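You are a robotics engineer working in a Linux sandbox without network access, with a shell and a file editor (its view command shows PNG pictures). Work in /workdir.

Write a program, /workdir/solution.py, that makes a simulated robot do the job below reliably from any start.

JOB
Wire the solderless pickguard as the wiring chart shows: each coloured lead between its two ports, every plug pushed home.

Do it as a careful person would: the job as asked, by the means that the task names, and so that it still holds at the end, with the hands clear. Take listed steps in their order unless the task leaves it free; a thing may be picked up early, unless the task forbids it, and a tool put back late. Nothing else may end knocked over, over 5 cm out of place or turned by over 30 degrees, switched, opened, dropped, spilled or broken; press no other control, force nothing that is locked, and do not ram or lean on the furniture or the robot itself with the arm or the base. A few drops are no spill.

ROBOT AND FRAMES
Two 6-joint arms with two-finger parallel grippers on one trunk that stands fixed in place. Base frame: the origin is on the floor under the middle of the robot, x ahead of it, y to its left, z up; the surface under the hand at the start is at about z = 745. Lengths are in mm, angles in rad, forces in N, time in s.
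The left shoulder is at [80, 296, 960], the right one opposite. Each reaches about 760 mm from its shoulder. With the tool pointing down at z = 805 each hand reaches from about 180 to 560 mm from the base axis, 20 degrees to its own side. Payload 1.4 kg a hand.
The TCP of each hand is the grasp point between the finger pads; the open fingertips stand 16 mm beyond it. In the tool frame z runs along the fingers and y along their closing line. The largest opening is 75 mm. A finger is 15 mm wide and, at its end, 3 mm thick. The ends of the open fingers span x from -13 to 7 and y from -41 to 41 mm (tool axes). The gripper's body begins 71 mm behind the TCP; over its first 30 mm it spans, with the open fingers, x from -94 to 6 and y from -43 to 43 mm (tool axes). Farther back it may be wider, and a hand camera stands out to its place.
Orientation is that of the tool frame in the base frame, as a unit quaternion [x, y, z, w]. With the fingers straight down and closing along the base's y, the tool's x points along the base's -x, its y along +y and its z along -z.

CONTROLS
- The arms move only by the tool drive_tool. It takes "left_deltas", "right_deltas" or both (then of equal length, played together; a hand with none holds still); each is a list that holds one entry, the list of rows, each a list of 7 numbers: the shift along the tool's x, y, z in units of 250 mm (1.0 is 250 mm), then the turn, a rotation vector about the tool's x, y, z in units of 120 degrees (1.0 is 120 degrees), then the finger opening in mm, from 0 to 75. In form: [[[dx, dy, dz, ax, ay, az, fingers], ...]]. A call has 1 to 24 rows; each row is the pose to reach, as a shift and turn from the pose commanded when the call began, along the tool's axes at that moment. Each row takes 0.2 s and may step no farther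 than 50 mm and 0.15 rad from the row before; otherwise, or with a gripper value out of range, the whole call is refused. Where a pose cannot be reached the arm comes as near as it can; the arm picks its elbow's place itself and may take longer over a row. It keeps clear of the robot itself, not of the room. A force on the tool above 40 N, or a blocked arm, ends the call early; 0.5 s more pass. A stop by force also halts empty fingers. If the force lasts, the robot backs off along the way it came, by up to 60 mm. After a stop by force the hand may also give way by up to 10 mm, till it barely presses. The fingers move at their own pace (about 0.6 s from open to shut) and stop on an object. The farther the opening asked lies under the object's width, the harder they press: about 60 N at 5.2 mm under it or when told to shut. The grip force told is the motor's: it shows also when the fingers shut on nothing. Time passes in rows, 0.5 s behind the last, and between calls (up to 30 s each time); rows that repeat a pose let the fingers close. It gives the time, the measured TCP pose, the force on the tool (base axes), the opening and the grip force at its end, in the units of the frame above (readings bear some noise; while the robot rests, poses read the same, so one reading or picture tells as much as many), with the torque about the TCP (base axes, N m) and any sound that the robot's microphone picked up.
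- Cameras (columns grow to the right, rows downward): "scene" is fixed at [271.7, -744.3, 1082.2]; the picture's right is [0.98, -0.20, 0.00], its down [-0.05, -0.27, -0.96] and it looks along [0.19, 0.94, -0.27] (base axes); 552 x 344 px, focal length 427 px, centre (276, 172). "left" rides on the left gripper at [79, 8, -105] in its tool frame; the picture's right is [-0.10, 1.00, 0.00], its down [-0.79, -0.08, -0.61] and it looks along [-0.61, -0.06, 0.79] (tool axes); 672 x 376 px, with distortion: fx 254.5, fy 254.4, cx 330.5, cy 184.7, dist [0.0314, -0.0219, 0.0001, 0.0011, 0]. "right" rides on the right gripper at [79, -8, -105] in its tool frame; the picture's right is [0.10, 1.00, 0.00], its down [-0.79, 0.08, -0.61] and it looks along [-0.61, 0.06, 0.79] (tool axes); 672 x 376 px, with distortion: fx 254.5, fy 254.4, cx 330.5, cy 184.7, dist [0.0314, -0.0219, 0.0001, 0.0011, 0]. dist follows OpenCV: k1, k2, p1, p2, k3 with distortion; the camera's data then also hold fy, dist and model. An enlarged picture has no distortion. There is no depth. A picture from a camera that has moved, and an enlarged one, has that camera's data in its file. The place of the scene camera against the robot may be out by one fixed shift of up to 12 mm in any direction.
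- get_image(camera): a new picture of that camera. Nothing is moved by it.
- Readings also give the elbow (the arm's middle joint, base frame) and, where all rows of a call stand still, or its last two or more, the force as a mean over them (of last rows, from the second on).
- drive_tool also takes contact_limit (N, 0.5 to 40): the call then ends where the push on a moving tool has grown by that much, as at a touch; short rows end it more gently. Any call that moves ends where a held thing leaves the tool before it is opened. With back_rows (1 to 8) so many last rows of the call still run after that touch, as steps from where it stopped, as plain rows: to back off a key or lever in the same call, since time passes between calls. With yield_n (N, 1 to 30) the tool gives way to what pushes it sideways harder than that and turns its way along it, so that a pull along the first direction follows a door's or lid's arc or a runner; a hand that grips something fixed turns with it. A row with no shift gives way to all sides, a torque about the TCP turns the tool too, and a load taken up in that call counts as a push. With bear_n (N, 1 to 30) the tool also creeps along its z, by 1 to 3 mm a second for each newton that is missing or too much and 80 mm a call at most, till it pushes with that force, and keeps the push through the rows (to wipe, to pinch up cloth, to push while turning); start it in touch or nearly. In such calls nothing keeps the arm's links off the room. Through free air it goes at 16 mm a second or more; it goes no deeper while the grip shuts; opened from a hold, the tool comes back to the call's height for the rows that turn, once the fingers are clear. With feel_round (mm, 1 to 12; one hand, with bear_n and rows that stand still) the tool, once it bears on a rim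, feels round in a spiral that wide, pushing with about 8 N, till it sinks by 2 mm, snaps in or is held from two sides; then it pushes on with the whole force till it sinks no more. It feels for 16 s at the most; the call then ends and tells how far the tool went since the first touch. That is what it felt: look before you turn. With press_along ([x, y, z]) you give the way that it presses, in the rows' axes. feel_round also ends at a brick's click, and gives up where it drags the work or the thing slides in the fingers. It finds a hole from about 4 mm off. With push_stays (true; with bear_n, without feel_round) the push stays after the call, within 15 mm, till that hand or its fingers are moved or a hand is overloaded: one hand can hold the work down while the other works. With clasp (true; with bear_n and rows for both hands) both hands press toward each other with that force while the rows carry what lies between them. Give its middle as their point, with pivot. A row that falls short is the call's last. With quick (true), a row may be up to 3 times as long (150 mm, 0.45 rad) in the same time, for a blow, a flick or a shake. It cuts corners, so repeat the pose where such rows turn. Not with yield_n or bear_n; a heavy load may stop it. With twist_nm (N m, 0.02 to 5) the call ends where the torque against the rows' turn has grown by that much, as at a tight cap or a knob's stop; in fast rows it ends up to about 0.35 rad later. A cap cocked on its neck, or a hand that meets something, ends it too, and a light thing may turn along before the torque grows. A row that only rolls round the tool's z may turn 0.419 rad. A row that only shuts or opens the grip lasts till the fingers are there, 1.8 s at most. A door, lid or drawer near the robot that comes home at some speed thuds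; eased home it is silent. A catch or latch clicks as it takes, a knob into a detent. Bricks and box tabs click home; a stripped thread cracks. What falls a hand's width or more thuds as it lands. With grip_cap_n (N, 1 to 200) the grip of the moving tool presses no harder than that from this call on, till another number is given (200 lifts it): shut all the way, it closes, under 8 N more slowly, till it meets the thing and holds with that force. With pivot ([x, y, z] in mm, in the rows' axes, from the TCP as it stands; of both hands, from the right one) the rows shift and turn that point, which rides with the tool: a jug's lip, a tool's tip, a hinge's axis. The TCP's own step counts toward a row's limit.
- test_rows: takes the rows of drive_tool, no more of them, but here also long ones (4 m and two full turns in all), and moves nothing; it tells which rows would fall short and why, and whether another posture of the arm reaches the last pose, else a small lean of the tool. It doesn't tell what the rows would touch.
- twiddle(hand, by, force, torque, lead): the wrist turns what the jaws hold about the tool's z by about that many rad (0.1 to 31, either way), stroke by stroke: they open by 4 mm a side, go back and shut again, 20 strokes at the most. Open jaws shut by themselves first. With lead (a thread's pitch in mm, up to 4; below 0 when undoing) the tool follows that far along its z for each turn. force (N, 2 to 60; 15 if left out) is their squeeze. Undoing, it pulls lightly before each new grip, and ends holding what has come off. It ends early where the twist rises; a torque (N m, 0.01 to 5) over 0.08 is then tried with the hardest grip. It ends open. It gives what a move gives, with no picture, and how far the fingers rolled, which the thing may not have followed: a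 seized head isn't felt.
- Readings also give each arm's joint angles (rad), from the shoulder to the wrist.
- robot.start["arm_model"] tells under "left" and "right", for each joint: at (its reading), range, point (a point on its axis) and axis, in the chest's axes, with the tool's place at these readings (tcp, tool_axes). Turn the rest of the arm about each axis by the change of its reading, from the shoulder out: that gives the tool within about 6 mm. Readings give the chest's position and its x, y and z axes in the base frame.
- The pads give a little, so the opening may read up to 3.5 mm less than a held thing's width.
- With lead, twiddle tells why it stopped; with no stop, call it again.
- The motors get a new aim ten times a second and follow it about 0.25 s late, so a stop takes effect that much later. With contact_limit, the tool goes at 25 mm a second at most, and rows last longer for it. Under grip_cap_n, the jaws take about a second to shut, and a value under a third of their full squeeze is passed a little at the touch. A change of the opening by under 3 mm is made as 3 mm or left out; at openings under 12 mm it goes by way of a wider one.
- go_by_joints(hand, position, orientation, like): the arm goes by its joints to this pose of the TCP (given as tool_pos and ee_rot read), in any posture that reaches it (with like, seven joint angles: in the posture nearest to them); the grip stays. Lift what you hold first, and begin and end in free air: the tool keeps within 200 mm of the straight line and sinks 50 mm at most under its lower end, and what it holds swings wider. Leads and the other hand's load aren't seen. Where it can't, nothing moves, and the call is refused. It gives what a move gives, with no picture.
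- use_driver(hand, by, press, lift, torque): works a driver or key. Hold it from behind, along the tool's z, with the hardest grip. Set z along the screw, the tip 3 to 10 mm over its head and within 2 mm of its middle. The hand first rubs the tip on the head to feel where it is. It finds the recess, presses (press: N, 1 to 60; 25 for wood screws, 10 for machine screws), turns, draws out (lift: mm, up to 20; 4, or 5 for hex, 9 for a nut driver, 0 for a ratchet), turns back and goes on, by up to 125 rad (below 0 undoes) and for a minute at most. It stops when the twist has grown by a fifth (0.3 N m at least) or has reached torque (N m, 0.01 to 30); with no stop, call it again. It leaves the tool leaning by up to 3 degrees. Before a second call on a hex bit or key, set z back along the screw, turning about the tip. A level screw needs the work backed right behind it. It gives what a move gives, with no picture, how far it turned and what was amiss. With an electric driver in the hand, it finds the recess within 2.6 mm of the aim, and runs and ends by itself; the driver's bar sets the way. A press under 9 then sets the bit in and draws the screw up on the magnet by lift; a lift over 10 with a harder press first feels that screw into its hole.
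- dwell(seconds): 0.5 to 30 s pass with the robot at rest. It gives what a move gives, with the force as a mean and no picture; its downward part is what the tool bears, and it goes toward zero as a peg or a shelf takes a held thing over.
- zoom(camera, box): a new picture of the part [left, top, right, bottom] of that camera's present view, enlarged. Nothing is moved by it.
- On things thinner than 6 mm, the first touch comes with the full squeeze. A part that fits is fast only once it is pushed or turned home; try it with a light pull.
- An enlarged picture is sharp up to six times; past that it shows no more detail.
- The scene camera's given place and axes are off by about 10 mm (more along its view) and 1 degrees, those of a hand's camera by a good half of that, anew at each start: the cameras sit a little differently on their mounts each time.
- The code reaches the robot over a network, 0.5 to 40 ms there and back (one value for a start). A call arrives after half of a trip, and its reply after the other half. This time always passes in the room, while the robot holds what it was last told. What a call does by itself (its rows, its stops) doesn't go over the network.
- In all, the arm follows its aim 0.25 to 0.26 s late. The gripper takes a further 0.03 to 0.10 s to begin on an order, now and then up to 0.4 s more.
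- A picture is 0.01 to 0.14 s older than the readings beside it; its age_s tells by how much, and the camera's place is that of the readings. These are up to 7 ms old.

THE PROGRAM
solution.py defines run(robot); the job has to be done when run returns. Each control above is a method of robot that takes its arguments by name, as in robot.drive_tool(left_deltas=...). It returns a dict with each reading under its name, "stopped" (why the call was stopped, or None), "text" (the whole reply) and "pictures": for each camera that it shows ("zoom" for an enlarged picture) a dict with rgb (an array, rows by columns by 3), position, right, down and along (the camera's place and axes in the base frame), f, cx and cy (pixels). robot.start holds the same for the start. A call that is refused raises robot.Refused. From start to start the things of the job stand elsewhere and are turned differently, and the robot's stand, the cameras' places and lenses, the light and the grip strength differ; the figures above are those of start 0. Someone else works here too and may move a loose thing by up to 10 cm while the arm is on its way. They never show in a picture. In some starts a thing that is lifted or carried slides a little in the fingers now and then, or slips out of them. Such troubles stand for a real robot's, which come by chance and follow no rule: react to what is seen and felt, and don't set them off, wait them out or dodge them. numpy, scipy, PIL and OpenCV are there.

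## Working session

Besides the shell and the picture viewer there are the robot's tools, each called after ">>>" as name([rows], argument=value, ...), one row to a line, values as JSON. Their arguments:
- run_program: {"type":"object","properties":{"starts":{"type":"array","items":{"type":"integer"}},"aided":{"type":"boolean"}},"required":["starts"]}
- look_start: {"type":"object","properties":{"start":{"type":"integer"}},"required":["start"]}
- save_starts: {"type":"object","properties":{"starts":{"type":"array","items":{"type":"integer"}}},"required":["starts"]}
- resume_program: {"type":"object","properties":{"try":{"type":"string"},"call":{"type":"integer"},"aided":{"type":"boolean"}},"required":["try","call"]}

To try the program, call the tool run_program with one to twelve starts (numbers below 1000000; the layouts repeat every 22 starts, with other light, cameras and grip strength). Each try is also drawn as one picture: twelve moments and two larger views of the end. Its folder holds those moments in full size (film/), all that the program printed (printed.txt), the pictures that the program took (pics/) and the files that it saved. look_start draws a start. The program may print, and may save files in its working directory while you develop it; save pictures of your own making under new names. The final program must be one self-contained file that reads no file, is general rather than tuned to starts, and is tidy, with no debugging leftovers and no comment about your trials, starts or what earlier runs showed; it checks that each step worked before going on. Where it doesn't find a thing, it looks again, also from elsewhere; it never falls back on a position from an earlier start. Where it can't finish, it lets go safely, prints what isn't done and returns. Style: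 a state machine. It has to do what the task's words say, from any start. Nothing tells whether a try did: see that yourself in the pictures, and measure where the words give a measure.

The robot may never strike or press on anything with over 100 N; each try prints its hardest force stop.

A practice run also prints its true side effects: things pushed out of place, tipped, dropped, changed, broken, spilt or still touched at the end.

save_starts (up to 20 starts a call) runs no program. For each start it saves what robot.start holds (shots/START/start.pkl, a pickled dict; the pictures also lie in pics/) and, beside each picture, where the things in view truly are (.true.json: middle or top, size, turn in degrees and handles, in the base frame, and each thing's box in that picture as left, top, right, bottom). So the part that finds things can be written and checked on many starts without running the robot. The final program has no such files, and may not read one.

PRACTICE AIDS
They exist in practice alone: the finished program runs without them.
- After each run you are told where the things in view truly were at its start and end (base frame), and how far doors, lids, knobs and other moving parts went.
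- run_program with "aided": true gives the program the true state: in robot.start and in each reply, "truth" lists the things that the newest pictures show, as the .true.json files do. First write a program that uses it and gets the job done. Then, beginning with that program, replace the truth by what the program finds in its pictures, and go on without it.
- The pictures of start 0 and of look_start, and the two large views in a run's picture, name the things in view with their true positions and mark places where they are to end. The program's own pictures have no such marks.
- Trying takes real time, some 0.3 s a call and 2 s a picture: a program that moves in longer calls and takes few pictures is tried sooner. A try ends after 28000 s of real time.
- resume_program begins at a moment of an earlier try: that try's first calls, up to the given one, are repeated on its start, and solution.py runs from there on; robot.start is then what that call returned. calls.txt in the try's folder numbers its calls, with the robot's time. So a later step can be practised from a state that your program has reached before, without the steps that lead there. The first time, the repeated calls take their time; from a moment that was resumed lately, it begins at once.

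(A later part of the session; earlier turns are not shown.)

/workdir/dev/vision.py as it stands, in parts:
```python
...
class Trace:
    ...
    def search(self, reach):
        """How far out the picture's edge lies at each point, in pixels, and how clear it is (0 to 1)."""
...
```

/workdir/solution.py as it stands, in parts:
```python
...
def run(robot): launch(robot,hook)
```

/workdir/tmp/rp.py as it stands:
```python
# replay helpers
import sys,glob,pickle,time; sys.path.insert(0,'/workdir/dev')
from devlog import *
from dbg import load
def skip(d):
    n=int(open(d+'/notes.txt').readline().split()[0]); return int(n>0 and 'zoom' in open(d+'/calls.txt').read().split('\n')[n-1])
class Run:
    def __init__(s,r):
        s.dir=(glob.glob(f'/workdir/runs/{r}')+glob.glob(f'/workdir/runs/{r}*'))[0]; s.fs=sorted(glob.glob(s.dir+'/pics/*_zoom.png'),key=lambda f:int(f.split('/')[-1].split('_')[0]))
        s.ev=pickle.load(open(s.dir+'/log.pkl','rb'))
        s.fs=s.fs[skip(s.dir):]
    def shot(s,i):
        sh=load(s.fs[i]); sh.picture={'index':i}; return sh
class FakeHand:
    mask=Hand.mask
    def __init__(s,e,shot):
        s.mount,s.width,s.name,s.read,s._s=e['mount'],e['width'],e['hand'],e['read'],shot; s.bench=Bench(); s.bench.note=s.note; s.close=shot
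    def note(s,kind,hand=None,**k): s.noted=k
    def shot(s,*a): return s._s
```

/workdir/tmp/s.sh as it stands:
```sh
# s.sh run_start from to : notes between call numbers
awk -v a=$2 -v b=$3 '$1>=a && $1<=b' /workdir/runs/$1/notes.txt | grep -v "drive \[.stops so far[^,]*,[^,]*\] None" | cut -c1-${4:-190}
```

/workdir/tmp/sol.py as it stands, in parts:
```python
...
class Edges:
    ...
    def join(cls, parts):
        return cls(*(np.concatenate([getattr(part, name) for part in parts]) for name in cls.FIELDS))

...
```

View /workdir/tmp/m.png

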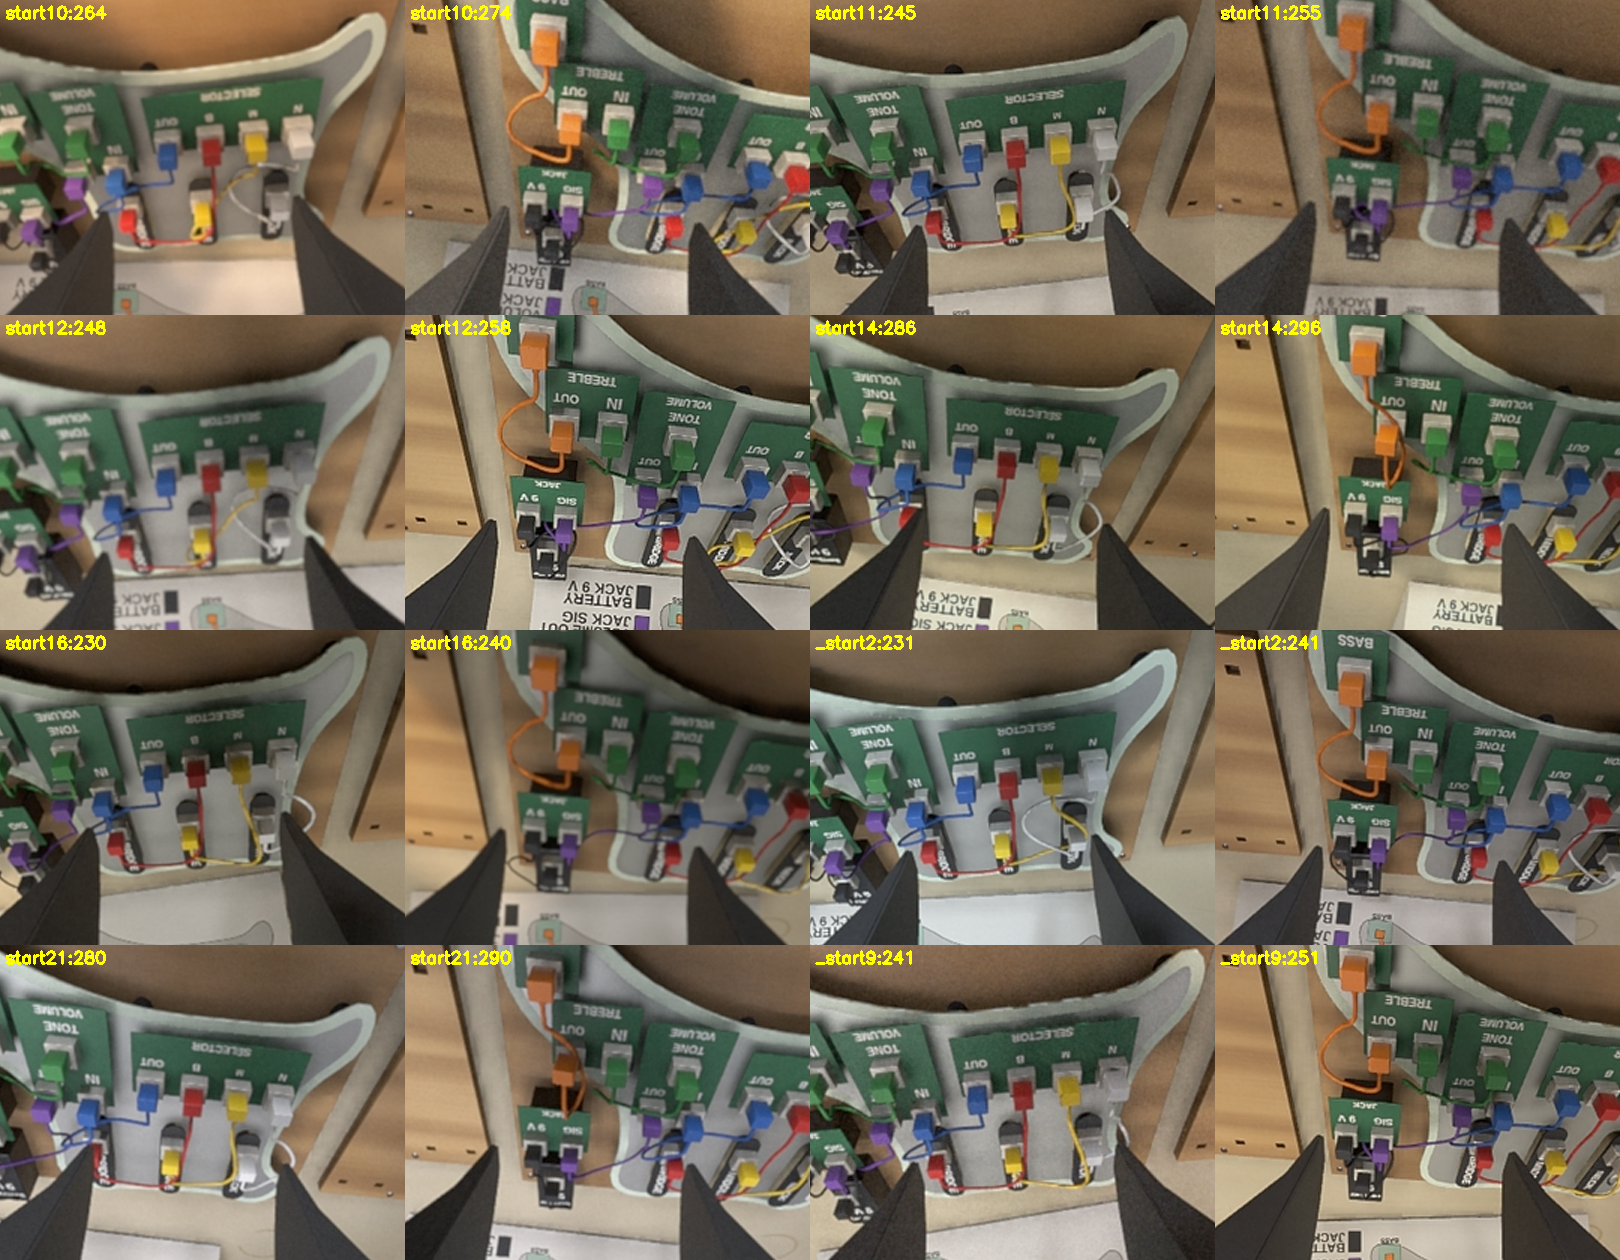

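```bash
cd /workdir/tmp; ls ../runs/024_start5 ../runs/024_start5/film | head -40; grep -n -i "walk\|OVERVIEW" ../runs/024_start5/notes.txt | cut -c1-150 | head -20;  grep -n -i "walk\|OVERVIEW" ../runs/024_start19/notes.txt | cut -c1-150 | head -20; grep -n -i "detour" -r ../old/*.py | head
```

```text
../runs/024_start5:
calls.txt
film
film.png
log.pkl
notes.txt
pics
printed.txt
snaps.pkl
solution.py

../runs/024_start5/film:
00_0s.png
01_34s.png
02_71s.png
03_116s.png
04_170s.png
05_244s.png
06_334s.png
07_461s.png
08_641s.png
09_751s.png
10_878s.png
11_1021s.png
59:70 t84.5 ===== WALK black ['NECK', 'BRIDGE'] real 236 cpu 6
82:97 t119.9 ===== WALK black ['NECK', 'JACK 9V'] real 318 cpu 8
184:197 t247.0 ===== WALK orange ['VOLUME TONE', 'BASS'] real 655 cpu 14
454:407 t493.5 ===== WALK purple ['VOLUME IN', 'JACK SIG'] real 1119 cpu 27
57:66 t81.8 ===== WALK white ['SELECTOR N', 'SELECTOR OUT'] real 245 cpu 5
126:158 t202.5 ===== WALK yellow ['SELECTOR M', 'VOLUME IN'] real 574 cpu 11grep: ../old/*.py: No such file or directory
```

```bash
cd /workdir; python tmp/pl2.py | cut -c1-200 | grep -v "^[0-9]" | sort | uniq -c | sort -k2 | head -70
```

```text
      1      
      1      black BRIDGE@12/JACK 9V@12 [BRIDGE>BATTERY r12] detour 0.82
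      1      black BRIDGE@12/JACK 9V@12 [BRIDGE>BATTERY r12] detour 0.83
      1      black BRIDGE@24/JACK 9V@12 [BRIDGE>BATTERY r12] detour 0.83
      1      black NECK@12/BRIDGE@12 [NECK>JACK 9V r12] [BRIDGE>BATTERY r12] detour 0.76
      1      black SELECTOR B@12/BRIDGE@12 [SELECTOR B>JACK 9V r12] [BRIDGE>BATTERY r12] detour 0.65
      1      black SELECTOR M@12/BRIDGE@12 [SELECTOR M>JACK 9V r12] [BRIDGE>BATTERY r12] detour 0.65
      1      black TREBLE IN@12/JACK 9V@12 [TREBLE IN>BATTERY r16] detour 0.73
      1      black TREBLE IN@16/JACK 9V@12 [TREBLE IN>BATTERY r12] detour 0.64
      1      green SELECTOR OUT@20/TREBLE IN@12 [SELECTOR OUT>VOLUME TONE r12] detour 0.81
      1      orange SELECTOR M@12/VOLUME TONE@12 [SELECTOR M>BASS r12] [VOLUME TONE>TREBLE OUT r12] detour 0.85
      1      orange VOLUME TONE@12/BASS@12 [VOLUME TONE>TREBLE OUT r12] detour 0.62
      1      orange VOLUME TONE@20/BASS@12 [VOLUME TONE>TREBLE OUT r12] detour 0.85
      1      orange VOLUME TONE@24/BASS@12 [VOLUME TONE>TREBLE OUT r12] detour 0.80
      1      purple SELECTOR B@16/VOLUME OUT@12 [SELECTOR B>JACK SIG r12] detour 0.74
      1      purple VOLUME IN@24/JACK SIG@12 [VOLUME IN>VOLUME OUT r12] detour 0.76
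      1      purple VOLUME TONE@20/JACK SIG@12 [VOLUME TONE>VOLUME OUT r12] detour 0.65
      1      red SELECTOR B@12/VOLUME TONE@12 [VOLUME TONE>BRIDGE l12] detour 0.77
      1      white MIDDLE@12/VOLUME TONE@12 [VOLUME TONE>SELECTOR N l12] [MIDDLE>NECK l12] detour 0.78
      1      white SELECTOR N@12/SELECTOR B@12 [SELECTOR B>NECK l12] detour 0.84
      1      white SELECTOR N@12/SELECTOR OUT@12 [SELECTOR OUT>NECK l12] detour 0.85
      1      white SELECTOR N@12/SELECTOR OUT@16 [SELECTOR OUT>NECK l12] detour 0.77
      1      white SELECTOR N@12/SELECTOR OUT@16 [SELECTOR OUT>NECK l12] detour 0.84
      1      yellow SELECTOR M@12/VOLUME IN@12 [VOLUME IN>MIDDLE l12] detour 0.76
      1      yellow SELECTOR M@12/VOLUME IN@12 [VOLUME IN>MIDDLE l12] detour 0.84
      1      yellow SELECTOR M@12/VOLUME TONE@12 [VOLUME TONE>MIDDLE l12] detour 0.77
```

```bash
cd /workdir/tmp; sed -n '195,225p' ../runs/024_start5/notes.txt | cut -c1-160; grep -n "=====" ../runs/024_start5/notes.txt | sed -n '10,40p' | cut -c1-120;  grep -n "=====" ../runs/024_start19/notes.txt | sed -n '8,22p' | cut -c1-120
```

```text
209 t259.6 r   fix [-54.38 -37.87  92.18] jump [-0.29  0.28 -0.71] 0.2 deg share 0.79 1683 [93, 94] w 10.8
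209 t259.6 r     held  [ 2.57 -0.09 20.4 ] up [-10.93  -0.01] yaw 180 share 0.69 106 [94]
209 t259.6 ===== SEAT orange ['VOLUME TONE', 'TREBLE OUT'] real 678 cpu 15
210 t259.6 r   fix [-54.19 -37.87  92.35] jump [ 0.2  -0.    0.18] 0.0 deg share 0.82 1561 [95] w 10.8
211 t265.5 r drive ['stops so far: 1, the hardest at 43 N'] None F [ 0.8  0.5 -0.6] w 10.8
212 t270.1 r drive ['stops so far: 1, the hardest at 43 N'] None F [0.4 0.  0.9] w 10.8
213 t270.1 r   fix [ -56.88 -110.39   94.42] jump [ 0.5  -1.27  0.24] 0.3 deg share 0.88 1577 [96] w 10.8
214 t272.2 r drive ['stops so far: 1, the hardest at 43 N'] None F [ 0.4 -0.1 -0.1] w 10.8
216 t272.2 r   fix [ -58.41 -108.22   88.72] jump [-0.26  0.91  0.19] 0.3 deg share 0.84 1683 [97, 98] w 10.8
216 t272.2 r     held  [ 2.87 -0.06 20.65] up [-12.22  -0.02] yaw 180 share 0.58 110 [98]
216 t272.2 r      line miss=[-0.51  0.62  3.81] F=[ 0.4 -0.1 -0.1]
217 t274.4 r drive ['stops so far: 1, the hardest at 43 N'] None F [0.3 0.7 1.2] w 10.8
217 t274.4 r      line miss=[ 0.67 -1.11  3.16]
218 t276.6 r drive ['stops so far: 1, the hardest at 43 N'] None F [0.  0.2 1.2] w 10.8
218 t276.6 r      line miss=[-0.11  0.77  3.04]
219 t281.1 r drive ['heard: snap', 'stops so far: 1, the hardest at 43 N'] None F [-2.  -0.6 21.4] w 10.8
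219 t281.1 r      push depth=14 force=20.2 snapped=True
220 t282.0 r drive ['stops so far: 1, the hardest at 43 N'] None F [-1.3 -1.7 12.4] w 10.8
222 t282.0 r   fix [ -59.13 -109.62   78.89] jump [ 0.31 -0.38  0.61] 0.2 deg share 0.83 1597 [99, 100] w 10.8
222 t282.0 r      slid? was=41.0 now=56.0 sh=0.52
222 t282.0 r     held  [ 2.88 -0.08 20.67] up [-12.47   0.01] yaw 180 share 0.38 109 [100]
222 t282.0 r      sunk nose=[-0.6  -0.77 -6.03] F=[-1.3 -1.7 12.4]
223 t283.8 r drive ['stops so far: 1, the hardest at 43 N'] None F [ 0.6 -0.6  0.9] w 23.8
224 t285.1 r drive ['stops so far: 1, the hardest at 43 N'] None F [-0.3 -0.1 -1.7] w 23.8
224 t285.1 ===== CHOOSE orange ['VOLUME TONE', 'TREBLE OUT'] real 729 cpu 16
224 t285.1 ===== TAKE purple ['VOLUME IN', 'JACK SIG'] real 729 cpu 16
225 t287.6 r drive ['stops so far: 1, the hardest at 43 N'] None F [-1.9  0.  -0.5] w 23.8
226 t287.6 r   fix [ -80.95 -320.09  143.12] jump [-0.13 -0.79  0.19] 0.2 deg share 0.86 1214 [101] w 23.8
227 t289.1 r drive ['stops so far: 1, the hardest at 43 N'] None F [-2.2  0.5  0.3] w 23.8
229 t289.1 r   fix [ -83.3  -317.81   56.22] jump [-0.04  0.23  0.19] 0.3 deg share 0.81 686 [102, 103] w 23.8
229 t289.1 r     standing ('purple', 1, 'rack -80 -319') [ -80.46 -319.08   13.97] up [0.5  0.28] yaw 0 share 0.76 179 [103]
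43:53 t63.8 ===== SEAT black ['NECK', 'BRIDGE'] real 168 cpu 5
58:70 t84.5 ===== CHOOSE black ['NECK', 'BRIDGE'] real 236 cpu 6
59:70 t84.5 ===== WALK black ['NECK', 'BRIDGE'] real 236 cpu 6
67:82 t97.2 ===== SEAT black ['NECK', 'JACK 9V'] real 259 cpu 7
81:97 t119.9 ===== CHOOSE black ['NECK', 'JACK 9V'] real 318 cpu 8
82:97 t119.9 ===== WALK black ['NECK', 'JACK 9V'] real 318 cpu 8
90:108 t128.5 ===== SEAT black ['NECK', 'BATTERY'] real 340 cpu 9
103:123 t154.6 ===== CHOOSE black ['NECK', 'BATTERY'] real 407 cpu 9
104:123 t154.6 ===== TAKE orange ['VOLUME TONE', 'BASS'] real 407 cpu 9
112:136 t165.7 ===== LIFT orange ['VOLUME TONE', 'BASS'] real 433 cpu 10
113:138 t171.5 ===== CATCH orange ['VOLUME TONE', 'BASS'] real 446 cpu 10
118:148 t187.9 ===== LOWER orange ['VOLUME TONE', 'BASS'] real 490 cpu 11
122:153 t192.9 ===== SEAT orange ['VOLUME TONE', 'BASS'] real 510 cpu 12
132:162 t205.0 ===== RECOVER orange ['VOLUME TONE', 'BASS'] real 547 cpu 12
135:164 t207.3 ===== LOWER orange ['VOLUME TONE', 'BASS'] real 552 cpu 12
141:169 t209.8 ===== SEAT orange ['VOLUME TONE', 'BASS'] real 564 cpu 13
161:182 t225.9 ===== SEAT orange ['VOLUME TONE', 'BASS'] real 605 cpu 13
183:197 t247.0 ===== CHOOSE orange ['VOLUME TONE', 'BASS'] real 655 cpu 14
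184:197 t247.0 ===== WALK orange ['VOLUME TONE', 'BASS'] real 655 cpu 14
197:209 t259.6 ===== SEAT orange ['VOLUME TONE', 'TREBLE OUT'] real 678 cpu 15
219:224 t285.1 ===== CHOOSE orange ['VOLUME TONE', 'TREBLE OUT'] real 729 cpu 16
220:224 t285.1 ===== TAKE purple ['VOLUME IN', 'JACK SIG'] real 729 cpu 16
233:235 t294.3 ===== LIFT purple ['VOLUME IN', 'JACK SIG'] real 744 cpu 17
236:237 t300.2 ===== CATCH purple ['VOLUME IN', 'JACK SIG'] real 753 cpu 17
255:255 t325.3 ===== LOWER purple ['VOLUME IN', 'JACK SIG'] real 795 cpu 18
261:260 t330.2 ===== SEAT purple ['VOLUME IN', 'JACK SIG'] real 808 cpu 19
281:273 t346.7 ===== SEAT purple ['VOLUME IN', 'JACK SIG'] real 836 cpu 19
453:407 t493.5 ===== CHOOSE purple ['VOLUME IN', 'JACK SIG'] real 1119 cpu 27
454:407 t493.5 ===== WALK purple ['VOLUME IN', 'JACK SIG'] real 1119 cpu 27
467:419 t506.2 ===== SEAT purple ['VOLUME IN', 'VOLUME OUT'] real 1135 cpu 28
488:434 t532.6 ===== CHOOSE purple ['VOLUME IN', 'VOLUME OUT'] real 1171 cpu 29
26:33 t40.0 ===== LOWER white ['SELECTOR N', 'SELECTOR OUT'] real 123 cpu 3
30:38 t44.9 ===== SEAT white ['SELECTOR N', 'SELECTOR OUT'] real 146 cpu 4
42:51 t60.9 ===== SEAT white ['SELECTOR N', 'SELECTOR OUT'] real 191 cpu 4
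56:66 t81.8 ===== CHOOSE white ['SELECTOR N', 'SELECTOR OUT'] real 245 cpu 5
57:66 t81.8 ===== WALK white ['SELECTOR N', 'SELECTOR OUT'] real 245 cpu 5
67:82 t98.7 ===== SEAT white ['NECK', 'SELECTOR OUT'] real 284 cpu 6
80:97 t124.0 ===== CHOOSE white ['NECK', 'SELECTOR OUT'] real 359 cpu 7
81:97 t124.0 ===== TAKE yellow ['SELECTOR M', 'VOLUME IN'] real 359 cpu 7
88:108 t132.8 ===== LIFT yellow ['SELECTOR M', 'VOLUME IN'] real 382 cpu 8
89:110 t138.6 ===== CATCH yellow ['SELECTOR M', 'VOLUME IN'] real 397 cpu 8
95:122 t157.2 ===== LOWER yellow ['SELECTOR M', 'VOLUME IN'] real 448 cpu 9
99:127 t162.2 ===== SEAT yellow ['SELECTOR M', 'VOLUME IN'] real 466 cpu 10
112:140 t178.3 ===== SEAT yellow ['SELECTOR M', 'VOLUME IN'] real 509 cpu 10
125:158 t202.5 ===== CHOOSE yellow ['SELECTOR M', 'VOLUME IN'] real 574 cpu 11
126:158 t202.5 ===== WALK yellow ['SELECTOR M', 'VOLUME IN'] real 574 cpu 11
```

```bash
cd /workdir/tmp; cat > wk.py <<'E'
# wk.py RUN : first line-up picture of each walked insertion
import sys,glob,re,subprocess,os
args=[]
for f in sorted(glob.glob(f'/workdir/runs/{sys.argv[1]}_*/notes.txt')):
    L=open(f).read().split('\n'); prev=None; want=False; p=[]
    for k,l in enumerate(L):
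        m=re.search(r'===== (\w+) (\w+)',l)
        if m: want=m[1]=='SEAT' and prev=='WALK'; prev=m[1]
        if want and ' held ' in l: p.append(re.search(r'\[(\d+)\]$',l)[1]); want=False
    if p: args.append(f.split('/')[-2]+':'+','.join(p))
print(args)
subprocess.run(['python','mo.py','6','.6','0',*args],env=dict(os.environ,CROP='110,0,560,378',GAMMA='.6'))
E
python wk.py 030
```

```text
['030_start10:44,81,153', '030_start11:41', '030_start12:40,77,139', '030_start14:42,55,95,147', '030_start2:44', '030_start21:39,51,92,150', '030_start6:46', '030_start9:42']
```

View /workdir/tmp/m.png

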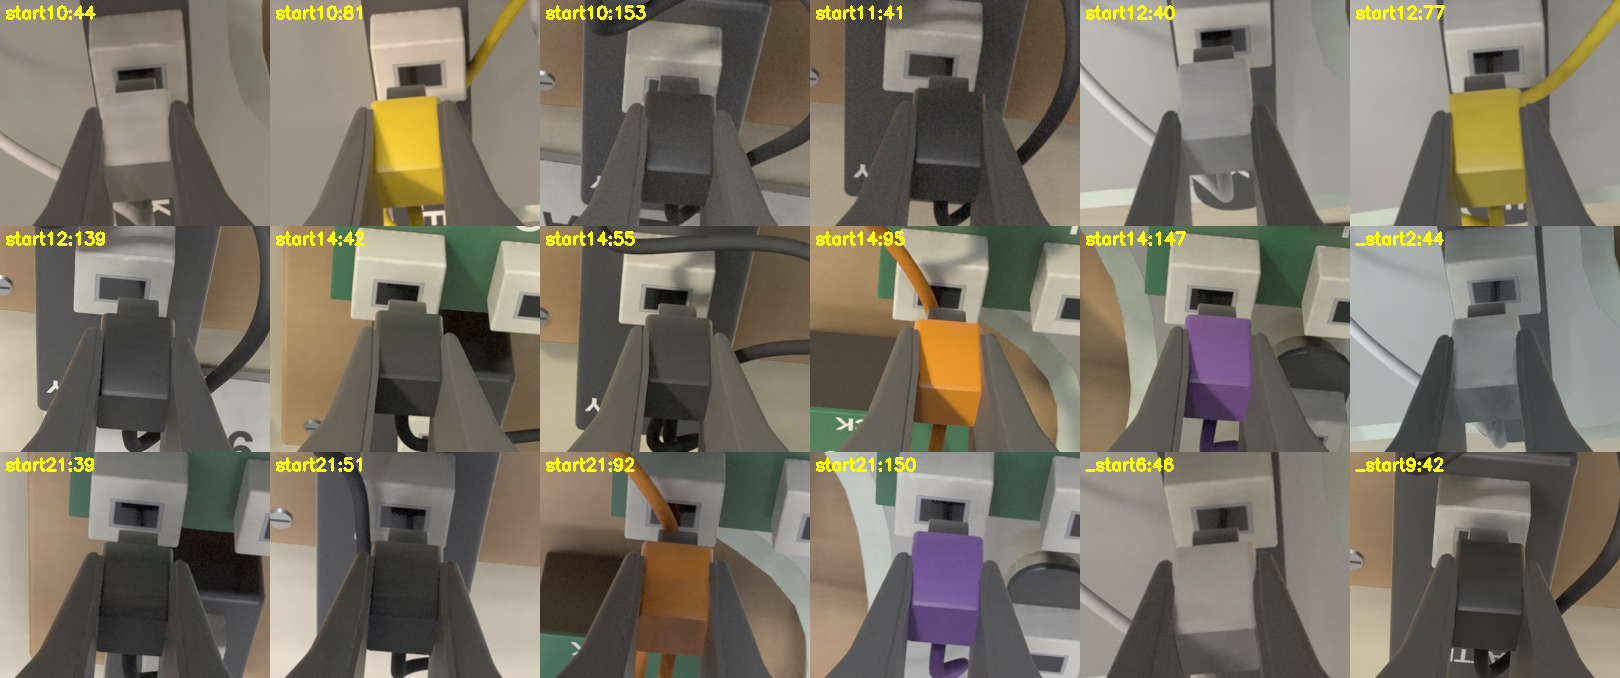

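```bash
cd /workdir/tmp; cat > lu.py <<'E'
# lu.py RUN PORT.. : first line-up picture of each insertion in these ports
import sys,glob,re,subprocess,os
args=[]
for port in sys.argv[2:]:
  for f in sorted(glob.glob(f'/workdir/runs/{sys.argv[1]}_*/notes.txt')):
    L=open(f).read().split('\n'); want=False; p=[]
    for k,l in enumerate(L):
        m=re.search(r'===== (\w+) (\w+) (\[.*\])',l)
        if m: want=m[1]=='SEAT'; T=eval(m[3])
        if want and ' held ' in l:
            if T[l.split()[2]=='r']==port: p=[re.search(r'\[(\d+)\]$',l)[1]]
            want=False
    if p: args.append(f.split('/')[-2]+':'+','.join(p))
print(len(args))
subprocess.run(['python','mo.py','8','.5','0',*args],env=dict(os.environ,CROP='130,0,540,330',GAMMA='.6'))
E
python lu.py 030 "VOLUME IN" "SELECTOR OUT" BRIDGE "JACK SIG" "TREBLE IN" MIDDLE
```

```text
63
```

View /workdir/tmp/m.png

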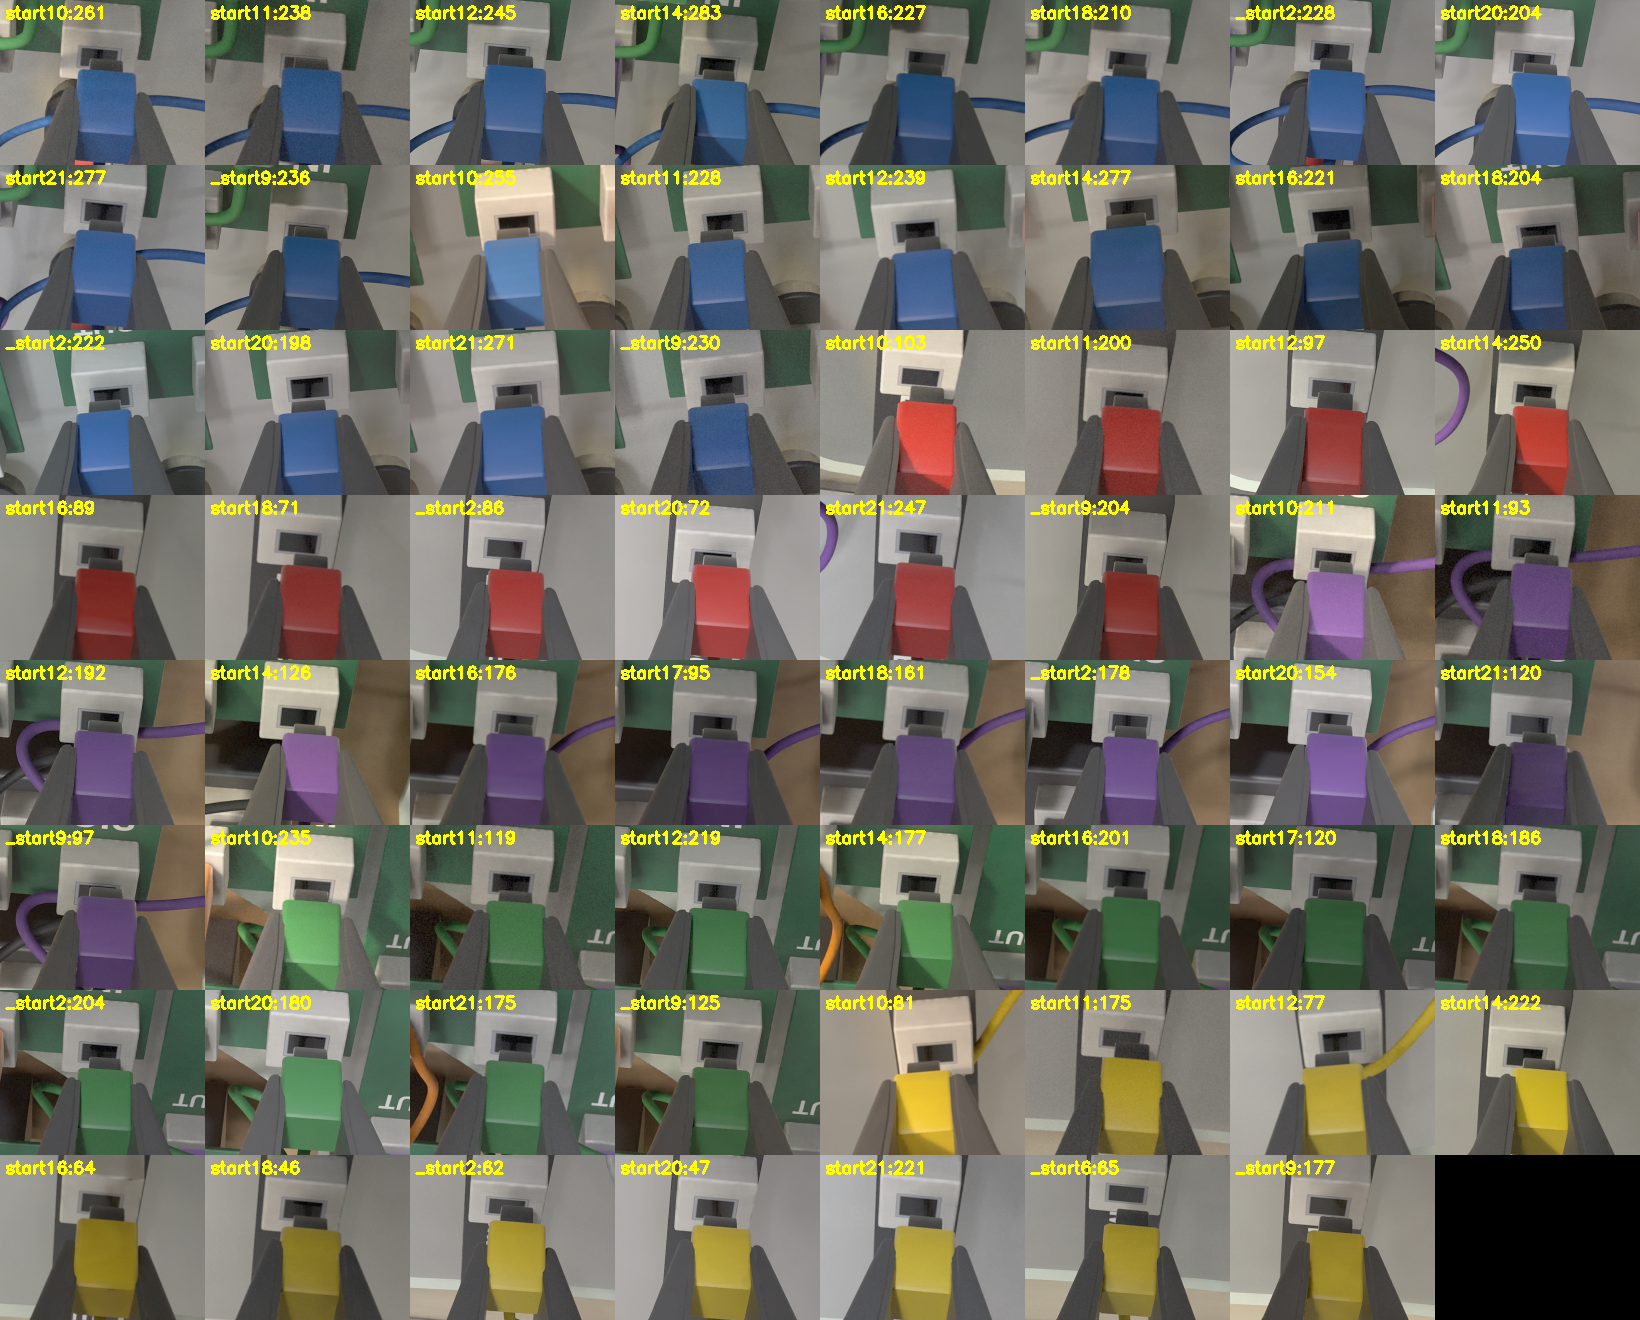

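```bash
cd /workdir/tmp; ./s.sh 030_start21 346 385 120 | grep "fix\|====" | head -20; RUN=030 GAMMA=.7 CROP=200,20,470,230 python mo.py 3 2 0 21:147,148,149,155,172,244
```

```text
346 t447.4 r   fix [-53.47 -37.68  92.6 ] jump [-0.28 -0.01 -0.44] 0.2 deg share 0.77 1620 [145, 146] w 10.9
346 t447.4 ===== SEAT purple ['VOLUME TONE', 'VOLUME OUT'] real 808 cpu 35
347 t447.4 r   fix [-53.47 -37.66  93.15] jump [0.   0.02 0.55] 0.0 deg share 0.80 1512 [147] w 10.9
350 t458.4 r   fix [-21.03 -52.63  95.33] jump [ 0.78 -0.96 -0.1 ] 0.2 deg share 0.82 1441 [148] w 10.8
353 t460.6 r   fix [-21.17 -50.56  90.08] jump [-0.53  1.35  0.11] 0.1 deg share 0.78 1560 [149, 150] w 10.8
360 t471.4 r   fix [-21.08 -52.04  78.65] jump [ 0.66 -0.23  1.06] 0.2 deg share 0.78 1449 [151, 152] w 10.8
362 t475.2 ===== CHOOSE purple ['VOLUME TONE', 'VOLUME OUT'] real 862 cpu 36
362 t475.2 ===== TAKE green ['VOLUME TONE', 'TREBLE IN'] real 862 cpu 36
364 t477.6 r   fix [ -81.8  -281.6   139.29] jump [-0.1  -0.57  0.08] 0.2 deg share 0.84 1335 [153] w 23.8
367 t479.1 r   fix [ -82.53 -281.24   55.34] jump [-0.08 -0.08 -0.01] 0.1 deg share 0.77 809 [154, 155] w 23.8
369 t481.6 r   fix [ -81.73 -280.55   35.88] jump [0.4  0.51 0.06] 0.3 deg share 0.75 593 [156] w 23.8
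373 t484.4 r   fix [ -82.32 -280.66   44.56] jump [-0.15  0.25 -0.29] 0.2 deg share 0.74 701 [157, 158] w 10.8
373 t484.4 ===== LIFT green ['VOLUME TONE', 'TREBLE IN'] real 877 cpu 37
375 t490.4 ===== CATCH green ['VOLUME TONE', 'TREBLE IN'] real 887 cpu 37
```

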